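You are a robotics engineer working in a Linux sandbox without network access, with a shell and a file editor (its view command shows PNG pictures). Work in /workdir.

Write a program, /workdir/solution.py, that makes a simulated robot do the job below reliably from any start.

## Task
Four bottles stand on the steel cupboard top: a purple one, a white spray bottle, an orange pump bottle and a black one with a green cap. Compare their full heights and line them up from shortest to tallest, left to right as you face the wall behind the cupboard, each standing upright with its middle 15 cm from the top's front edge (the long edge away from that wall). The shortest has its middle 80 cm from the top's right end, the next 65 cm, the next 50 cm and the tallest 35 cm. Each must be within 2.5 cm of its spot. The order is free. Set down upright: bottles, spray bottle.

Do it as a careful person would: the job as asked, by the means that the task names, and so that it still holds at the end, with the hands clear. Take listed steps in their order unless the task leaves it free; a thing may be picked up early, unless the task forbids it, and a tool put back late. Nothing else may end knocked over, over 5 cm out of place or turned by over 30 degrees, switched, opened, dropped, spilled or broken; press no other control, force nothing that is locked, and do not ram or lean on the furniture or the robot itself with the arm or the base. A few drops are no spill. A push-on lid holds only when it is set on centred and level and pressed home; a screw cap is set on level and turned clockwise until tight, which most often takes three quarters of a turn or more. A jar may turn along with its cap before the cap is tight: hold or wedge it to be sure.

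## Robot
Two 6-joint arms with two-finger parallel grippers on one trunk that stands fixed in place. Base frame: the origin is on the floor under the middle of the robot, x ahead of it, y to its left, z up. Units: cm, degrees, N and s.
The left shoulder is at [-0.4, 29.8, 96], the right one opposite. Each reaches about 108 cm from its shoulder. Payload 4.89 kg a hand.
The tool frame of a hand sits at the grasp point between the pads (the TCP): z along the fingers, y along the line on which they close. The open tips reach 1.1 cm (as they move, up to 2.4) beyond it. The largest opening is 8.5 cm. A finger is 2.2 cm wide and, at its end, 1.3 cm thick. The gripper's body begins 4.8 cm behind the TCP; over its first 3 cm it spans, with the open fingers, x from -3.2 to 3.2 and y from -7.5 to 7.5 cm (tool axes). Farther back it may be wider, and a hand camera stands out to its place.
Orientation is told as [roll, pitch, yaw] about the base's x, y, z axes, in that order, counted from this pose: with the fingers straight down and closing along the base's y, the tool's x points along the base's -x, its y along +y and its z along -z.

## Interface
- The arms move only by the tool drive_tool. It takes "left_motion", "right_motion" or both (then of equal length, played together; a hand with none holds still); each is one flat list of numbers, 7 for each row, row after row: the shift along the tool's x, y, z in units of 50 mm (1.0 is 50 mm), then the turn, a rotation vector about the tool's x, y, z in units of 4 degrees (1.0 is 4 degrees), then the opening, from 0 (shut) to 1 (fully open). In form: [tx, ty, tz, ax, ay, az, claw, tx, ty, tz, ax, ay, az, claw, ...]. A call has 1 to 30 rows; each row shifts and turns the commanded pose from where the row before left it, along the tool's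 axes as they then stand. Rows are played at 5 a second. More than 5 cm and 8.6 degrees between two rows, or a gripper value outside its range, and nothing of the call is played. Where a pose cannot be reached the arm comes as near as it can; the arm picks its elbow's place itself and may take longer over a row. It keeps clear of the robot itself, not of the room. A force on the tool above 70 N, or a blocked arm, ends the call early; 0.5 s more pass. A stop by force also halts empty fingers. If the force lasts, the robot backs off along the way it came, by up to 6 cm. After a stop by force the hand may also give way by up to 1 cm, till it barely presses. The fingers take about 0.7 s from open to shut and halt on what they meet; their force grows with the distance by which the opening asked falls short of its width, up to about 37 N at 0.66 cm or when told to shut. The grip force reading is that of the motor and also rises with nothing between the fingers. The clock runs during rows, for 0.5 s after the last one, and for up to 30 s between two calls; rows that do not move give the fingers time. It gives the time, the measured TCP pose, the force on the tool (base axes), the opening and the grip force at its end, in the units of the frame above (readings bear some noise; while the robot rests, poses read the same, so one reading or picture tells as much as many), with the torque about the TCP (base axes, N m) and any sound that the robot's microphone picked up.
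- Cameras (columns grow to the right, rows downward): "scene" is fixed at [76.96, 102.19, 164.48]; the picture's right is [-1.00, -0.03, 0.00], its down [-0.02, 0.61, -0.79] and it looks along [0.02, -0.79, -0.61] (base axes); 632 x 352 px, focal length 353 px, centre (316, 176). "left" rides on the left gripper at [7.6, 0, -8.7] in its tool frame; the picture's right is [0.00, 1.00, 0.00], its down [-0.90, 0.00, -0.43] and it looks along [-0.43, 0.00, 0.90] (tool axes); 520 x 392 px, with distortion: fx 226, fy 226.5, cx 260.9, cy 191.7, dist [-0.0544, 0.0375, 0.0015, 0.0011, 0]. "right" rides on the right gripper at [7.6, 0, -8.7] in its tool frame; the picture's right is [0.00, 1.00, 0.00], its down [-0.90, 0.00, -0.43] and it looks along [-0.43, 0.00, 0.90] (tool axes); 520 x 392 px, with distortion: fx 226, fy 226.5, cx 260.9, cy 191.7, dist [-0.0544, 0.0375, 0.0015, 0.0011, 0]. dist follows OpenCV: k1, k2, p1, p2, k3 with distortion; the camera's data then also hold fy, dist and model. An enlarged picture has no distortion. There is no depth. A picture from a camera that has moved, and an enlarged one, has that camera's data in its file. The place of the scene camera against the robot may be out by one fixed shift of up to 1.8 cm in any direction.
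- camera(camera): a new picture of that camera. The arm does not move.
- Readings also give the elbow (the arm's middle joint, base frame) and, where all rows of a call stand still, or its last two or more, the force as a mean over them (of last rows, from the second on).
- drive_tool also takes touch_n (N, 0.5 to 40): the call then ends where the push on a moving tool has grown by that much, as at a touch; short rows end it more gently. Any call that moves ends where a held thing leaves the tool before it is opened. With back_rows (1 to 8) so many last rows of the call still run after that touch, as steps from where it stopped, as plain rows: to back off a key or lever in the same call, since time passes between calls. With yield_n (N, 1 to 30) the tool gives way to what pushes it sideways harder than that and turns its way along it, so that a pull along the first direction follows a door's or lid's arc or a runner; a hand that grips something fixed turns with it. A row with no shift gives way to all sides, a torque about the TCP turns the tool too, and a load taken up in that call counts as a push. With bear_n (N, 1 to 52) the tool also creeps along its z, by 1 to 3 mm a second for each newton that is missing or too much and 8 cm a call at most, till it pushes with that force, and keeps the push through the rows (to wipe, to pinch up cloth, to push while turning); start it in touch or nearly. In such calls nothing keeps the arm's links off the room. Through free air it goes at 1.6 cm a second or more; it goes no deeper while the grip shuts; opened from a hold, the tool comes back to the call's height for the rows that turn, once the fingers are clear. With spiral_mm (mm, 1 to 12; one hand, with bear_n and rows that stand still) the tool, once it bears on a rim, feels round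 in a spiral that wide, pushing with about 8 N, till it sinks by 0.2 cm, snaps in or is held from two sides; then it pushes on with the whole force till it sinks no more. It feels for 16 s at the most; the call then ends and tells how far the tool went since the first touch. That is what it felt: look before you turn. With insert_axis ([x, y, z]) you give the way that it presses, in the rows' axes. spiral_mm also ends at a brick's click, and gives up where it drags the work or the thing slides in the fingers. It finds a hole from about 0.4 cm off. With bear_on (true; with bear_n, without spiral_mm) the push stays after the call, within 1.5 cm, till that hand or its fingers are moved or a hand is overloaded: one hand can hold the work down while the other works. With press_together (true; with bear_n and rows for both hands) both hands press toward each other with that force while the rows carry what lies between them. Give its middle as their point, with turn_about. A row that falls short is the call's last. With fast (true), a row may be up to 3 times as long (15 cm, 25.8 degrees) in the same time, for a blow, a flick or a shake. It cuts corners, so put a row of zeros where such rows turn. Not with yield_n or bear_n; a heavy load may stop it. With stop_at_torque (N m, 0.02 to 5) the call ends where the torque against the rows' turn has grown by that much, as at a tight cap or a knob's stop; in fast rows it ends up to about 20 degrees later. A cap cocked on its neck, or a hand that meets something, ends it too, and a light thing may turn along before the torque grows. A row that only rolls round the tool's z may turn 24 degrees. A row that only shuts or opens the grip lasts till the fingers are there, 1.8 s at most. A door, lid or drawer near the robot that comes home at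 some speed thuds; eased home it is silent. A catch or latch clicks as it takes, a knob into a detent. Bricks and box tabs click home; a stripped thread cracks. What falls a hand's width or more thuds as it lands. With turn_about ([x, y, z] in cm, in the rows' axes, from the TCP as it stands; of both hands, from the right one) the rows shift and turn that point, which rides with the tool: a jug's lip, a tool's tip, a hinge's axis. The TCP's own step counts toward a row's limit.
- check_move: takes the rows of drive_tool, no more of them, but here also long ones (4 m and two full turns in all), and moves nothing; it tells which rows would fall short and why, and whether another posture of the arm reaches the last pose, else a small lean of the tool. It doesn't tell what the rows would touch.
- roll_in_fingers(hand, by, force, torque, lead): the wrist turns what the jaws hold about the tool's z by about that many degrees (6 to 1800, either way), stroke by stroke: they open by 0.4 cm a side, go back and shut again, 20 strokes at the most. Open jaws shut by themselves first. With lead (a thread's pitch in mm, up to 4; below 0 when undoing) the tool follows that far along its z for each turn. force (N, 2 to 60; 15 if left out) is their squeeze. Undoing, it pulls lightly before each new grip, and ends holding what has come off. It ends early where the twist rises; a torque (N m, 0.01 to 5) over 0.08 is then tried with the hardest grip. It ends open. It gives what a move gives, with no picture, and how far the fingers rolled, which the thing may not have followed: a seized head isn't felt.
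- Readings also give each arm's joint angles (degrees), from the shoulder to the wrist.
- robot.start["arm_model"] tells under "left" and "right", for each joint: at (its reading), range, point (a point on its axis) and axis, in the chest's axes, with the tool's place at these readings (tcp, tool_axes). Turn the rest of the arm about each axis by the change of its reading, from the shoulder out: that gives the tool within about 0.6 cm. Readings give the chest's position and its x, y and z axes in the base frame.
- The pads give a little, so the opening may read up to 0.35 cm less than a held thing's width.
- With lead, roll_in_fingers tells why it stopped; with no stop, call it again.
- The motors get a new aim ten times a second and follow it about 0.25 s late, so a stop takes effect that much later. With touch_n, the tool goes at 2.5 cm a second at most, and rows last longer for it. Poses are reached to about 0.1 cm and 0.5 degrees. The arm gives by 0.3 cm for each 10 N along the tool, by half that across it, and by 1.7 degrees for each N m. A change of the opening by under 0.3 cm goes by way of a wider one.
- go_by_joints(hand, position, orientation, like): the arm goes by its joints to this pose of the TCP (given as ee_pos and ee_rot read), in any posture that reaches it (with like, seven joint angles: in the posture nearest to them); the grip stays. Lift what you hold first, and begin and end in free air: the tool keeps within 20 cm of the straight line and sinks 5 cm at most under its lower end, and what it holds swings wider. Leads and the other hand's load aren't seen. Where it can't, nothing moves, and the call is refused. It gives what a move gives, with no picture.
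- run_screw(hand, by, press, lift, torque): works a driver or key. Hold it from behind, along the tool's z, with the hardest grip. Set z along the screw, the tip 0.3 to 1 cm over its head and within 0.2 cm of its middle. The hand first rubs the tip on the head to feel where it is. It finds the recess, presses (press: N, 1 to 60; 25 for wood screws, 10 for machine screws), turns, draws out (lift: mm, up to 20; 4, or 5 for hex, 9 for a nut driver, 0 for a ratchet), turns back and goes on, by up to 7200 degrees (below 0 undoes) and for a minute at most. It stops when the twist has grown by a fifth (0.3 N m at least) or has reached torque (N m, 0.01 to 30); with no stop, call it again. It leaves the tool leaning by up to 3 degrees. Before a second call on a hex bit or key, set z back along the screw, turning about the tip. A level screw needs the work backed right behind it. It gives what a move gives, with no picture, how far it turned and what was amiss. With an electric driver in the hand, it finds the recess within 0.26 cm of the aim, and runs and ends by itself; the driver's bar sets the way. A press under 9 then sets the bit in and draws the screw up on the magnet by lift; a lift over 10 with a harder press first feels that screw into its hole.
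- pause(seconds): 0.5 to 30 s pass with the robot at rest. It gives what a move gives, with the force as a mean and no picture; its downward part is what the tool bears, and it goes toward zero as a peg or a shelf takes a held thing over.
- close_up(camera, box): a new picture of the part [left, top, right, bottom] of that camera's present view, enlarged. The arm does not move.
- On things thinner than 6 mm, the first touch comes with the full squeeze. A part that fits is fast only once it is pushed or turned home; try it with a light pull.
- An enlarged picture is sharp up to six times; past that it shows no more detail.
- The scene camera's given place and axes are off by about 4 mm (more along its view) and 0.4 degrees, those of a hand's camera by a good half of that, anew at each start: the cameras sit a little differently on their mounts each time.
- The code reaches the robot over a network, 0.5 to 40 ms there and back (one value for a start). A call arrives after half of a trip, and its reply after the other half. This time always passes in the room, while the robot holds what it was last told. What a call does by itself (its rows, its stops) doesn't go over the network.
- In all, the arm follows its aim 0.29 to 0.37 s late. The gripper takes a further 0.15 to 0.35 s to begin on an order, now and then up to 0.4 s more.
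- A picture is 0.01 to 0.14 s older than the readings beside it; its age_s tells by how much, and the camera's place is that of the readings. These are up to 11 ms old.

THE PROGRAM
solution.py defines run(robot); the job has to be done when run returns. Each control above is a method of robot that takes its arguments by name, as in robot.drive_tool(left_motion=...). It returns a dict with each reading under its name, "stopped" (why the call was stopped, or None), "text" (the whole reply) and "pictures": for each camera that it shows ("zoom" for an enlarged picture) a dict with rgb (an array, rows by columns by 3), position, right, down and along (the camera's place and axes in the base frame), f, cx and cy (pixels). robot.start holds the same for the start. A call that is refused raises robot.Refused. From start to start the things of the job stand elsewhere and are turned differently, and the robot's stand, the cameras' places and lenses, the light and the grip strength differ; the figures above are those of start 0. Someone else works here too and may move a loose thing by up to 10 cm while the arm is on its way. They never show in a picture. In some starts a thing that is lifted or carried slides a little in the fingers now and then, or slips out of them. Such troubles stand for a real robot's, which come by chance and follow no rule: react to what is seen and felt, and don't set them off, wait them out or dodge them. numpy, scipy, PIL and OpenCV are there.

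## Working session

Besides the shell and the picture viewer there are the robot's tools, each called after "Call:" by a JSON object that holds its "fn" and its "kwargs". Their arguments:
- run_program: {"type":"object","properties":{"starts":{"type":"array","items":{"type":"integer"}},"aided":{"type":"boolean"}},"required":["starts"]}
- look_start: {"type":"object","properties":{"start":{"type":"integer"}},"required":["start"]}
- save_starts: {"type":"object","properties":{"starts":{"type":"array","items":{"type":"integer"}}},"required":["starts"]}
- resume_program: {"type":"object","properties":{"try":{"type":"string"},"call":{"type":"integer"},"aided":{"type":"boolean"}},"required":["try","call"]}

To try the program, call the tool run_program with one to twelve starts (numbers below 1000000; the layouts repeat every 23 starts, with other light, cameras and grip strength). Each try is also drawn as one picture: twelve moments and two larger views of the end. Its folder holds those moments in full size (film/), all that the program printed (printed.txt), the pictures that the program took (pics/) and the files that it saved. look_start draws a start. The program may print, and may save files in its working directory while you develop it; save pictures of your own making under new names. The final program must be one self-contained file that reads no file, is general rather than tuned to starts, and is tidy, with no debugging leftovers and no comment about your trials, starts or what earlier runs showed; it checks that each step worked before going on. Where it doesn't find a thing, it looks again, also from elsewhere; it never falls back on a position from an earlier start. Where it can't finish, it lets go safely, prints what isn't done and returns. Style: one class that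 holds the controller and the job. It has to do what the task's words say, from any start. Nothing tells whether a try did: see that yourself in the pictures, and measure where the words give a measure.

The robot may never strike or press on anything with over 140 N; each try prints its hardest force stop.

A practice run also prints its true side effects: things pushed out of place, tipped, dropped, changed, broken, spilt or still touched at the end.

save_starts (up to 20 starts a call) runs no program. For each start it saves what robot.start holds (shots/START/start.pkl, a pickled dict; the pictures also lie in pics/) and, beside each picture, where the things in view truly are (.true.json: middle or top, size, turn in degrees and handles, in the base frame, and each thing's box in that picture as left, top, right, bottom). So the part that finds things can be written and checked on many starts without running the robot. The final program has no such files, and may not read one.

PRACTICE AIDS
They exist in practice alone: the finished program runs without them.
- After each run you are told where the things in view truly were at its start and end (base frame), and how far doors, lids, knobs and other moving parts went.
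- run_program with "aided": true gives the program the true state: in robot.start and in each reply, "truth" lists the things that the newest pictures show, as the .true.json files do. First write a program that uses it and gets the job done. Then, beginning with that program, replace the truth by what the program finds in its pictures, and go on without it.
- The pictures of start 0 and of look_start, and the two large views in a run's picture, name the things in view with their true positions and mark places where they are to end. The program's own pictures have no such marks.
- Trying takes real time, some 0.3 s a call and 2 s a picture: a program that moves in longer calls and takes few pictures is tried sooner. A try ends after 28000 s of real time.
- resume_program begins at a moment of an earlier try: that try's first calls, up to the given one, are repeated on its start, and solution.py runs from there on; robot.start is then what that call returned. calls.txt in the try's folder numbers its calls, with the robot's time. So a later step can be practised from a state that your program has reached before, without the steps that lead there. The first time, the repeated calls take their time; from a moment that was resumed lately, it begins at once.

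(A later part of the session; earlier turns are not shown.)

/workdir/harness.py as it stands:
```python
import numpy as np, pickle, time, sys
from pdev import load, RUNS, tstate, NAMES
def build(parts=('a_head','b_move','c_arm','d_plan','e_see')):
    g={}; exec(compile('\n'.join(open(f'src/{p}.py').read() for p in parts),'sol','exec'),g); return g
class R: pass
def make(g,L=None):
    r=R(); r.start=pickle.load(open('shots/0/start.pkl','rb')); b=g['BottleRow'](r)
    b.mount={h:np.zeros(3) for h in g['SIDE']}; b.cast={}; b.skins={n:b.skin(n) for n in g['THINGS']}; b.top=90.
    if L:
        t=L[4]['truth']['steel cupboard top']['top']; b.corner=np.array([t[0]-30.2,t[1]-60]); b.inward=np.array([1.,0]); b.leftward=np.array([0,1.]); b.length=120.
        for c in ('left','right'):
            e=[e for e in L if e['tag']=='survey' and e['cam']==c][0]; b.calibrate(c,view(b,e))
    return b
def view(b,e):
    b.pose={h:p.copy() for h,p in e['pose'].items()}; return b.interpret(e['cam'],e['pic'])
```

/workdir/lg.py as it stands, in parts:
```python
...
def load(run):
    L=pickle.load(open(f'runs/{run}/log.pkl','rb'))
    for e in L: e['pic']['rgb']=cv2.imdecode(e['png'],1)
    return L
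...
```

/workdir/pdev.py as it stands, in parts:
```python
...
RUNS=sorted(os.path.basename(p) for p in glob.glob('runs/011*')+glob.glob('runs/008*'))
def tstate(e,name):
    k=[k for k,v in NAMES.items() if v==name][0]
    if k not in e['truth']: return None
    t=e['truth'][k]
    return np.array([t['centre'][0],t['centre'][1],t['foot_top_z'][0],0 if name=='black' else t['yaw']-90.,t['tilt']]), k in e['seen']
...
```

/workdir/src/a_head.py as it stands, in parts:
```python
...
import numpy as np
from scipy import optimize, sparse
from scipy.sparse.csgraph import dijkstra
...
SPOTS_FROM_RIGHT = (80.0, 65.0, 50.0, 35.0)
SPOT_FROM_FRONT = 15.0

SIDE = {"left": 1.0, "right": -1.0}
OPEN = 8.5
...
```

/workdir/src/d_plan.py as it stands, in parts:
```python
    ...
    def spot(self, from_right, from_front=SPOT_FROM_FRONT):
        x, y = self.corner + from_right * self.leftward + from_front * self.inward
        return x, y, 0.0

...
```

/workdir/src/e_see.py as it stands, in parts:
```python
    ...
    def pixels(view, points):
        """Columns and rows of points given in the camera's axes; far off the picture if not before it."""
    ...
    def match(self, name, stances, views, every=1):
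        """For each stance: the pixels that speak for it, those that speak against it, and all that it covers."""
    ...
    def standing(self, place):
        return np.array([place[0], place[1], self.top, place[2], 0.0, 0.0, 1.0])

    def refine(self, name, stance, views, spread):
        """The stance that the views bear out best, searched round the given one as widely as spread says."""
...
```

View /workdir/v/c.png

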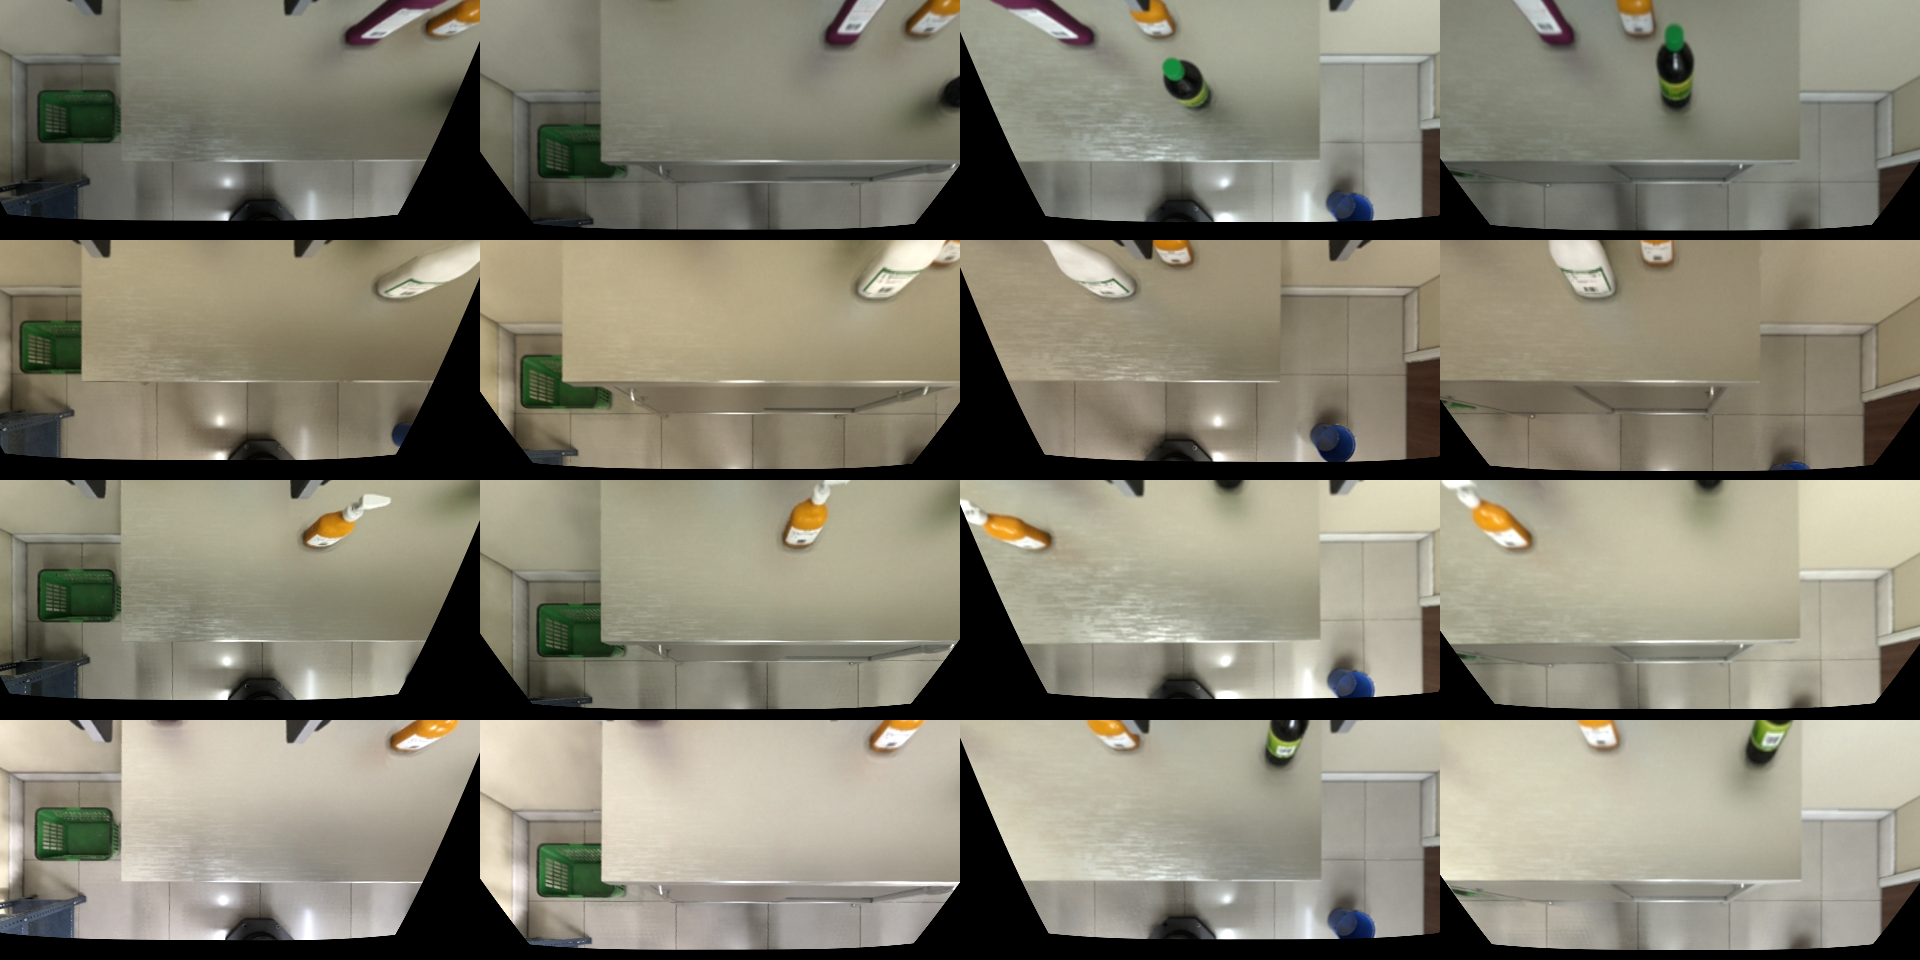

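```bash
cd /workdir && cat >> src/e_see.py <<'E'

    def find_edges(self, pairs):
        """Find the top's front edge and its ends: lines that both views of a pair show at the top's height."""
        cell, origin = 0.25, np.array([35.0, -100.0])
        cells = np.indices((280, 800)).transpose(1, 2, 0)
        plane = np.dstack([origin + cell * cells, np.full(cells.shape[:2], self.top)])

        def steps(view):
            columns, rows = map(np.float32, self.pixels(view, (plane - view["position"]) @ view["axes"].T))
            flat = cv2.remap(np.log(np.float32(view["rgb"]) + 8), columns, rows, cv2.INTER_LINEAR,
                             borderMode=cv2.BORDER_REPLICATE)
            flat += 3 * (flat - flat.mean(-1, keepdims=True))
            inside = (columns > 0) & (columns < view["rgb"].shape[1]) & (rows > 0) & (rows < view["rgb"].shape[0])
            return [inside * np.linalg.norm(ndimage.gaussian_filter(flat, blur, order), axis=-1)
                    for blur, order in (((1.5, 5, 0), (1, 0, 0)), ((5, 1.5, 0), (0, 1, 0)))]

        def peak(profile):
            at = profile.argmax()
            rest = np.delete(profile, np.arange(max(at - 16, 0), min(at + 17, len(profile))))
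            return at, profile[at] > 1.25 * rest.max()

        def turned(strength, angle):
            return cv2.warpAffine(strength, cv2.getRotationMatrix2D((400, 0), -angle, 1), (800, 280))

        shared = np.max([np.minimum(steps(first), steps(second)) for first, second in pairs], 0)
        across, along = np.float32(shared / (shared + 0.02))
        angle = max(np.arange(-10, 10.1, 0.25), key=lambda angle: turned(across, angle).mean(1).max())
        front, clear = peak(turned(across, angle)[:160].mean(1))
        profile = turned(along, angle)[front + 4:front + 120].mean(0)
        (right, right_clear), (left, left_clear) = peak(profile[:320]), peak(profile[480:])
        self.inward = np.array([np.cos(np.radians(angle)), -np.sin(np.radians(angle))])
        self.leftward = np.array([-self.inward[1], self.inward[0]])
        self.corner = [origin[0], 0.0] + cell * (front * self.inward + (right - 400) * self.leftward)
        self.length = cell * (left + 480 - right)
        self.dbg=(across,along,turned(across, angle)[:160].mean(1),profile)
        return clear and right_clear and left_clear
E
sed -i 's/^from scipy import optimize, sparse/from scipy import ndimage, sparse/' src/a_head.py
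cat > t_edge.py <<'E'
from harness import *
import cv2
np.set_printoptions(suppress=True,precision=2,linewidth=170)
g=build(); ims=[]
def ratio(p):
    at=p.argmax(); return p[at]/np.delete(p,np.arange(max(at-16,0),min(at+17,len(p)))).max()
for r in RUNS:
    L=load(r); b=make(g,L); V=[view(b,e) for e in L[:4]]; c=b.corner.copy(); t=time.time()
    ok=b.find_edges([V[:2],V[2:]]); d=b.dbg
    print(r,ok,b.corner-c,np.round(np.degrees(np.arcsin(b.inward[1])),2),b.length,np.round([ratio(d[2]),ratio(d[3][:320]),ratio(d[3][480:])],2),round(time.time()-t,1))
    if len(ims)<4: ims.append(np.hstack([d[0],d[1]])*255)
cv2.imwrite('v/c.png',np.uint8(np.vstack(ims)))
E
python t_edge.py
```

```text
008_start0 True [ 0.47 -0.67] -0.5 120.0 [1.79 1.72 1.66] 0.6
008_start10 True [0.97 0.34] 0.25 119.5 [1.42 2.82 1.39] 0.4
008_start16 True [ 1.25 -0.25] -0.0 120.25 [1.95 1.46 1.92] 0.5
008_start17 False [1. 0.] -0.0 119.75 [1.52 1.23 1.66] 0.7
008_start2 True [ 0.51 -0.67] -0.5 119.75 [1.6  1.73 1.65] 0.4
008_start20 True [ 0.22 -0.67] -0.5 120.0 [1.63 2.06 1.67] 0.5
008_start4 True [0.72 0.36] 0.25 119.75 [1.89 1.51 1.57] 0.6
008_start9 False [ 0.88 32.89] -0.25 86.5 [1.71 1.05 1.87] 0.4
011_start11 True [0.76 0.16] -0.25 119.5 [1.72 1.52 1.64] 0.4
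011_start12 False [ 0.74 -0.09] -0.25 119.5 [1.63 1.12 1.91] 0.6
011_start13 True [-0.04 -0.5 ] -0.75 119.75 [1.73 1.88 1.59] 0.4
011_start14 True [ 0.78 -0.09] -0.25 119.5 [1.69 1.49 1.27] 0.5
011_start15 True [1. 0.] -0.0 119.5 [1.91 1.62 1.64] 0.4
011_start16 True [ 1.25 -0.25] -0.0 120.0 [2.04 1.55 1.9 ] 0.4
011_start2 True [ 0.52 -0.42] -0.5 119.5 [1.68 1.65 1.74] 0.4
011_start3 True [ 0.47 -0.42] -0.5 119.75 [1.79 1.26 1.68] 0.4
011_start5 True [ 0.76 -0.34] -0.25 119.75 [1.72 1.37 1.5 ] 0.4
011_start6 True [0.97 0.67] 0.5 119.5 [1.69 1.25 1.88] 0.4
011_start7 True [0.72 0.09] 0.25 119.5 [1.67 1.32 1.54] 0.8
011_start8 True [1. 0.] -0.0 120.0 [1.69 1.7  1.78] 0.7
```

View /workdir/v/c.png

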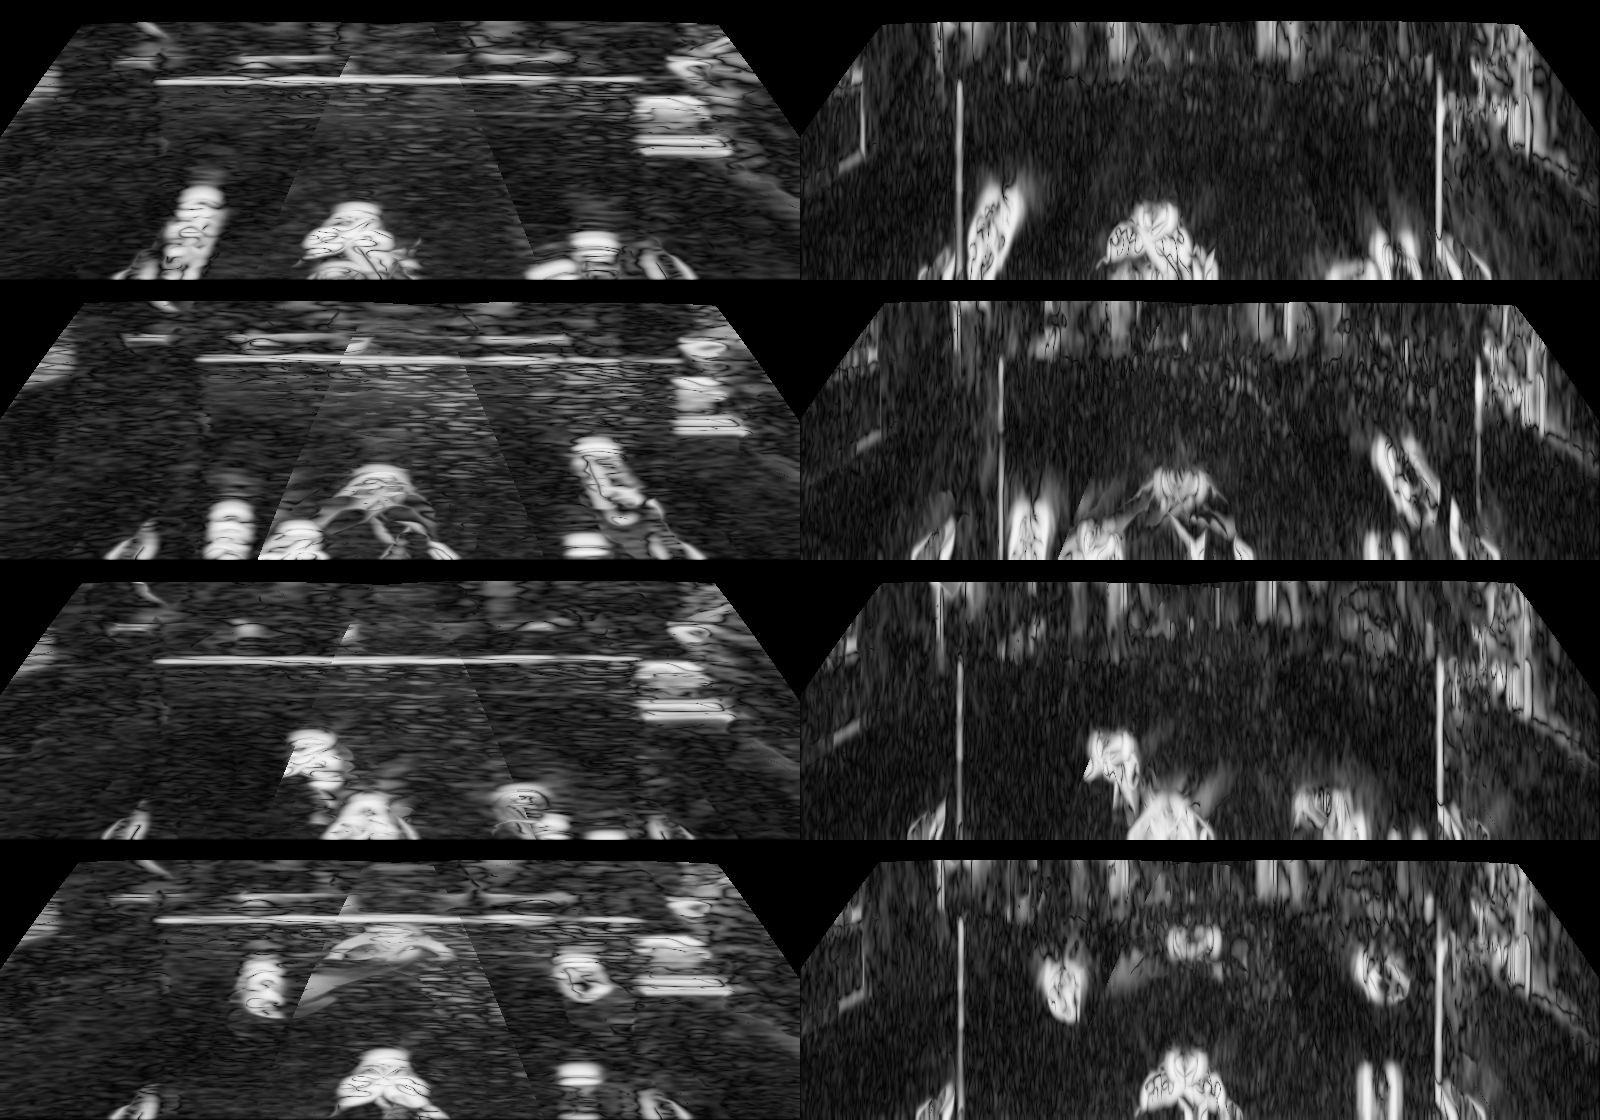

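```bash
cd /workdir && python - <<'E'
s=open('src/e_see.py').read()
a=s.index("        def peak(profile):")
s=s[:a]+'''        def lines(strength, angle, rows, axis):
            """How well a thin, unbroken line shows at each offset, with the plane turned by the angle."""
            band = cv2.warpAffine(strength, cv2.getRotationMatrix2D((400, 0), -angle, 1), (800, 280))[rows]
            ridges = band - ndimage.percentile_filter(band, 35, size=17, axes=1 - axis)
            return np.sort(ridges, axis).take(range(band.shape[axis] * 3 // 4), axis).mean(axis)

        def peak(profile):
            at = profile.argmax()
            return at, profile[at] > 1.5 * profile[np.abs(np.arange(len(profile)) - at) > 12].max()

        shared = np.max([np.minimum(steps(first), steps(second)) for first, second in pairs], 0)
        across, along = np.float32(shared / (shared + 0.02))
        fronts = {angle: lines(across, angle, np.s_[:160, 200:600], 1) for angle in np.arange(-8, 8.1, 0.25)}
        angle = max(fronts, key=lambda angle: fronts[angle].max())
        front, clear = peak(fronts[angle])
        ends = lines(along, angle, np.s_[front + 4:front + 140], 0)
        (right, right_clear), (left, left_clear) = peak(ends[:320]), peak(ends[480:])
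        self.inward = np.array([np.cos(np.radians(angle)), -np.sin(np.radians(angle))])
        self.leftward = np.array([-self.inward[1], self.inward[0]])
        self.corner = [origin[0], 0.0] + (cell * front - LIP) * self.inward + cell * (right - 400) * self.leftward
        self.length = cell * (left + 480 - right)
        self.dbg=(across,along,fronts[angle],ends)
        return clear and right_clear and left_clear
'''
open('src/e_see.py','w').write(s)
s=open('src/a_head.py').read().replace('SPOT_FROM_FRONT = 15.0\n','SPOT_FROM_FRONT = 15.0\nLIP = 0.7  # the front edge is rounded: its line of light lies this far inside\n'); open('src/a_head.py','w').write(s)
s=open('t_edge.py').read().replace("print(r,ok,b.corner-c,","print(r,ok,np.subtract(b.spot(35)[:2],c+[15,35]),np.subtract(b.spot(80)[:2],c+[15,80]),"); open('t_edge.py','w').write(s)
E
python -c "import scipy,numpy,cv2;print(scipy.__version__,numpy.__version__,cv2.__version__)"; python t_edge.py
```

```text
1.16.1 2.3.5 4.12.0
008_start0 True [-0.04 -1.2 ] [ 0.55 -1.2 ] -0.75 120.0 [3.75 4.87 7.7 ] 2.4
008_start10 True [0.05 0.25] [0.05 0.25] -0.0 119.25 [2.4  5.88 4.24] 2.5
008_start16 True [-0.04 -1.26] [ 0.55 -1.27] -0.75 120.0 [ 4.81 11.81  8.69] 2.0
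008_start17 True [-0.2  0. ] [-0.2  0. ] -0.0 119.5 [2.41 6.06 5.39] 2.5
008_start2 True [-0.2  0. ] [-0.2  0. ] -0.0 119.25 [2.55 5.29 7.36] 2.2
008_start20 True [-0.2  -0.25] [-0.2  -0.25] -0.0 119.75 [3.27 4.96 7.21] 1.9
008_start4 True [-0.08 -0.59] [ 0.31 -0.59] -0.5 119.5 [5.64 3.51 5.39] 2.0
008_start9 True [-0.45  0.  ] [-0.45  0.  ] -0.0 119.5 [3.48 4.27 7.06] 2.0
011_start11 True [-0.13 -0.3 ] [ 0.27 -0.3 ] -0.5 119.25 [4.03 2.8  5.08] 2.2
011_start12 True [ 0.08 -0.55] [ 0.47 -0.55] -0.5 119.5 [3.61 4.49 4.37] 2.4
011_start13 True [-0.45  0.25] [-0.45  0.25] -0.0 119.5 [2.97 4.27 3.56] 2.2
011_start14 True [-0.16 -1.19] [ 0.43 -1.2 ] -0.75 119.75 [3.63 3.19 4.1 ] 1.9
011_start15 True [0.3 0. ] [0.3 0. ] -0.0 119.5 [3.2  5.03 7.88] 2.0
011_start16 True [-0.04 -1.26] [ 0.55 -1.27] -0.75 119.75 [4.58 4.59 5.52] 2.1
011_start2 True [0.05 0.  ] [0.05 0.  ] -0.0 119.5 [3.18 4.34 8.72] 2.0
011_start3 True [-0.2   0.25] [-0.2   0.25] -0.0 119.5 [3.36 5.63 5.9 ] 2.0
011_start5 True [-0.13 -0.8 ] [ 0.26 -0.8 ] -0.5 119.5 [3.78 4.43 3.23] 1.9
011_start6 True [-0.03  0.8 ] [-0.42  0.79] 0.5 119.5 [3.73 5.35 9.03] 2.2
011_start7 True [-0.13  0.15] [-0.33  0.15] 0.25 119.5 [3.01 4.74 5.29] 1.9
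011_start8 True [-0.17 -0.8 ] [ 0.22 -0.8 ] -0.5 120.25 [3.72 5.89 3.47] 2.0
```

```bash
cd /workdir && python - <<'E'
s=open('src/e_see.py').read()
s=s.replace("cv2.getRotationMatrix2D((400, 0), -angle, 1)","cv2.getRotationMatrix2D((400, 0), angle, 1)")
s=s.replace("""        across, along = np.float32(shared / (shared + 0.02))
""","""        across, along = np.float32(ndimage.gaussian_filter(shared / (shared + 0.02), (0, 2, 1)))
""").replace("ridges = band - ndimage.percentile_filter(band, 35, size=17, axes=1 - axis)","ridges = band - ndimage.minimum_filter1d(band, 21, 1 - axis)")
open('src/e_see.py','w').write(s)
s=open('t_edge.py').read()
s=s.replace("c=b.corner.copy();","""c=b.corner.copy(); A=float(sys.argv[1]); from scipy.spatial.transform import Rotation; Rm=Rotation.from_euler('z',A,degrees=True).as_matrix()
    for v in V: v['position']=Rm@v['position']; v['axes']=v['axes']@Rm.T
    rot=lambda p:Rm[:2,:2]@p
   """).replace("c+[15,35]","rot(c+[15,35])").replace("c+[15,80]","rot(c+[15,80])").replace("for r in RUNS:","for r in RUNS[::int(sys.argv[2])]:")
open('t_edge.py','w').write(s)
E
python t_edge.py 4 7; python t_edge.py 0 1
```

```text
008_start0 True [ 0.33 -0.27] [ 0.14 -0.28] 4.25 120.0 [2.58 3.73 4.51] 0.7
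008_start9 True [-0.04  0.06] [-0.04  0.06] 4.0 119.75 [2.92 1.9  3.76] 0.8
011_start2 True [ 0.29 -0.02] [ 0.1  -0.04] 4.25 119.5 [2.42 3.42 5.28] 0.9
008_start0 True [ 0.16 -0.35] [-0.04 -0.35] 0.25 120.0 [2.6  3.98 4.38] 0.8
008_start10 True [-0.01  0.1 ] [0.18 0.1 ] -0.25 119.5 [2.26 5.65 2.41] 0.8
008_start16 True [ 0.16 -0.33] [-0.04 -0.33] 0.25 120.25 [2.85 4.27 4.92] 0.7
008_start17 True [0.05 0.  ] [0.05 0.  ] -0.0 119.75 [2.22 2.74 3.86] 0.7
008_start2 True [0.05 0.  ] [0.05 0.  ] -0.0 119.5 [2.48 4.38 4.87] 0.9
008_start20 True [ 0.05 -0.25] [ 0.05 -0.25] -0.0 120.25 [2.53 4.39 4.77] 0.8
008_start4 True [0.05 0.25] [0.05 0.25] -0.0 119.5 [2.96 3.07 4.3 ] 0.8
008_start9 True [0.05 0.  ] [0.05 0.  ] -0.0 119.75 [2.92 1.86 3.77] 0.8
011_start11 True [0.05 0.  ] [0.05 0.  ] -0.0 120.0 [2.18 3.23 3.3 ] 0.8
011_start12 True [0.16 0.15] [-0.04  0.15] 0.25 119.5 [2.34 2.55 3.37] 0.6
011_start13 True [0.05 0.25] [0.05 0.25] -0.0 119.5 [2.64 3.69 3.78] 0.7
011_start14 True [0.05 0.  ] [0.05 0.  ] -0.0 119.5 [3.02 2.98 3.04] 0.8
011_start15 True [0.05 0.  ] [0.05 0.  ] -0.0 119.5 [2.7  3.87 5.33] 1.0
011_start16 True [ 0.27 -0.16] [-0.12 -0.16] 0.5 120.0 [2.87 3.98 5.04] 0.9
011_start2 True [0.05 0.  ] [0.05 0.  ] -0.0 119.5 [2.43 3.47 5.27] 0.8
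011_start3 True [0.3  0.25] [0.3  0.25] -0.0 119.75 [2.6  2.7  5.02] 0.8
011_start5 True [0.05 0.  ] [0.05 0.  ] -0.0 119.5 [2.59 3.29 3.42] 0.7
011_start6 True [0.05 0.  ] [0.05 0.  ] -0.0 119.75 [2.57 2.4  5.04] 0.7
011_start7 True [0.3 0. ] [0.3 0. ] -0.0 119.25 [2.64 3.57 3.48] 0.8
011_start8 True [0.05 0.  ] [0.05 0.  ] -0.0 120.0 [2.81 4.62 4.26] 0.7
```

```bash
cd /workdir && cat > t_hand.py <<'E'
from harness import *
import collections
np.set_printoptions(suppress=True,precision=2,linewidth=170)
g=build(); E=collections.defaultdict(list)
def blind(v):
    w=dict(v); w['maps']=v['maps'].copy(); np.split(w['maps'],7)[6][:]=0; return w
for r in [r for r in RUNS if r[:3]=='011'][int(sys.argv[1])::2]:
    L=load(r); b=make(g,L)
    for i,e in enumerate(L):
        tag,_,n=e['tag'].partition(':')
        if tag not in('shut','carry','landed','down','in3','in4'): continue
        t=tstate(e,n)[0]; p=e['pose'][e['cam']]; v=view(b,e)
        if t[4]>20: continue
        if tag[:2]=='in':
            for k,V in enumerate(([v],[blind(v)])):
                s0=b.standing((t[0]+.3,t[1]-.2,t[3])); s=b.refine(n,s0,V,(.4,.4,0,0,0,0,0)); pro,con,tot=b.match(n,s0[None],V)[:,0]
                y=np.radians(p[4]); d=s[:2]-t[:2]; E[n,tag,k].append([d@[np.cos(y),np.sin(y)],d@[-np.sin(y),np.cos(y)],con/(pro+con)])
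            continue
        if tag=='shut': dyaw=t[3]-p[4]
        s0=np.array([p[0],p[1],p[2]-g['THINGS'][n]['grips'][int(round(p[3]))],p[4]+dyaw,0,0,1]); dz=np.arange(-1.5,5,.1); z=[]
        for V in ([v],[blind(v)]):
            pro,con,tot=b.match(n,s0-np.outer(dz,np.eye(7)[2]),V); z.append(dz[np.argmax(pro-con)])
        z=np.array(z)
        if tag=='shut': ref=z; E[n,'shut',0].append(z); continue
        true=s0[2]-t[2]
        if true>.5: print(r,i,e['tag'],'true %.1f'%true,'got',z-ref)
        else: E[n,'held',0].append(z-ref-true)
pickle.dump(dict(E),open(f'/tmp/near{sys.argv[1]}.pkl','wb'))
E
cat > t_near2.py <<'E'
import pickle,numpy as np
np.set_printoptions(suppress=True,precision=2,linewidth=170)
A,B=[pickle.load(open(f'/tmp/near{i}.pkl','rb')) for i in (0,1)]
for k in sorted(A):
    a=np.array(A[k]+B.get(k,[])); print(k,len(a),'mean',a.mean(0),'min',a.min(0),'max',a.max(0))
E
export OMP_NUM_THREADS=1; time (python t_hand.py 0 > /tmp/o0 2>&1 & python t_hand.py 1 > /tmp/o1 2>&1; wait); cat /tmp/o0 /tmp/o1 | cut -c1-170; python t_near2.py
```

```text
011_start2 39 carry:spray true 2.9 got [2.5 3.1]
011_start2 43 landed:spray true 2.8 got [2.3 2.9]
011_start5 52 carry:spray true 1.1 got [0.8 1.1]
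011_start5 56 landed:spray true 1.1 got [0.8 1. ]
011_start5 78 carry:black true 3.5 got [3.3 3.3]
011_start14 76 carry:pump true 1.4 got [1.2 1.3]
011_start14 79 landed:pump true 1.4 got [1.2 1.4]
011_start14 82 carry:pump true 1.2 got [1.2 1.2]
011_start14 85 landed:pump true 1.3 got [1.4 1.2]
011_start14 98 carry:pump true 0.6 got [0.2 0.6]
011_start14 99 carry:pump true 0.6 got [0.3 0.4]
011_start14 101 carry:pump true 1.0 got [0.7 1.1]
011_start14 102 down:pump true 1.0 got [0.6 1. ]
011_start16 34 carry:spray true 1.2 got [0.8 1.3]
011_start16 37 landed:spray true 1.2 got [1.  1.1]
011_start16 51 carry:spray true 3.5 got [4.8 4.4]
011_start16 96 carry:black true 2.7 got [2.7 2.7]
011_start16 99 landed:black true 2.6 got [2.6 2.6]
011_start3 15 carry:pump true 3.5 got [3.6 3.5]
011_start3 42 carry:black true 3.5 got [3.4 3.4]
011_start3 49 carry:black true 3.5 got [3.6 3.6]
011_start3 92 carry:spray true 3.8 got [4.3 4.3]
('black', 'held', 0) 94 mean [-0.01 -0.01] min [-0.2 -0.2] max [0.18 0.18]
('black', 'in3', 0) 12 mean [ 0.09 -0.02  0.1 ] min [-0.11 -0.17  0.02] max [0.36 0.06 0.16]
('black', 'in3', 1) 12 mean [ 0.09 -0.02  0.1 ] min [-0.11 -0.17  0.02] max [0.36 0.06 0.16]
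('black', 'in4', 0) 12 mean [ 0.09 -0.02  0.1 ] min [-0.06 -0.12  0.03] max [0.24 0.02 0.16]
('black', 'in4', 1) 12 mean [ 0.09 -0.02  0.1 ] min [-0.06 -0.12  0.03] max [0.24 0.02 0.16]
('black', 'shut', 0) 16 mean [0.11 0.11] min [-0.1 -0.1] max [0.2 0.2]
('pump', 'held', 0) 76 mean [-0.11 -0.01] min [-0.51 -0.21] max [0.23 0.15]
('pump', 'in3', 0) 12 mean [ 0.1  -0.06  0.11] min [-0.01 -0.18  0.04] max [0.19 0.08 0.41]
('pump', 'in3', 1) 12 mean [ 0.08 -0.04  0.05] min [-0.02 -0.15  0.03] max [0.19 0.09 0.08]
('pump', 'in4', 0) 12 mean [ 0.22 -0.11  0.21] min [ 0.06 -0.21  0.04] max [ 0.45 -0.02  0.6 ]
('pump', 'in4', 1) 12 mean [ 0.18 -0.06  0.11] min [ 0.03 -0.25  0.06] max [0.36 0.14 0.18]
('pump', 'shut', 0) 15 mean [-0.03 -0.13] min [-0.2 -0.2] max [ 0.2 -0.1]
('purple', 'held', 0) 75 mean [ 0.02 -0.02] min [-0.11 -0.19] max [0.21 0.17]
('purple', 'in3', 0) 12 mean [-0.09 -0.02  0.04] min [-0.27 -0.12  0.03] max [0.11 0.12 0.07]
('purple', 'in3', 1) 12 mean [-0.1  -0.02  0.05] min [-0.28 -0.12  0.02] max [0.11 0.13 0.08]
('purple', 'in4', 0) 12 mean [-0.07 -0.02  0.04] min [-0.19 -0.11  0.01] max [0.06 0.12 0.11]
('purple', 'in4', 1) 12 mean [-0.07 -0.01  0.04] min [-0.18 -0.11  0.01] max [0.07 0.13 0.07]
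('purple', 'shut', 0) 12 mean [0.09 0.15] min [0.  0.1] max [0.1 0.2]
('spray', 'held', 0) 83 mean [ 0.01 -0.01] min [-0.97 -0.5 ] max [4.49 0.45]
('spray', 'in3', 0) 13 mean [0.27 0.12 0.13] min [ 0.07 -0.19  0.03] max [0.48 0.34 0.43]
('spray', 'in3', 1) 13 mean [0.16 0.19 0.21] min [-0.25  0.03  0.07] max [0.91 0.35 0.4 ]
('spray', 'in4', 0) 13 mean [ 1.02 -0.41  0.26] min [ 0.04 -4.47  0.04] max [7.21 0.56 0.76]
('spray', 'in4', 1) 13 mean [0.17 0.06 0.1 ] min [-0.15 -0.16  0.03] max [0.57 0.29 0.18]
('spray', 'shut', 0) 17 mean [0.48 0.07] min [ 0.1 -0.3] max [1.4 0.3]
real	0m42.486s
user	1m18.489s
sys	0m1.025s
```

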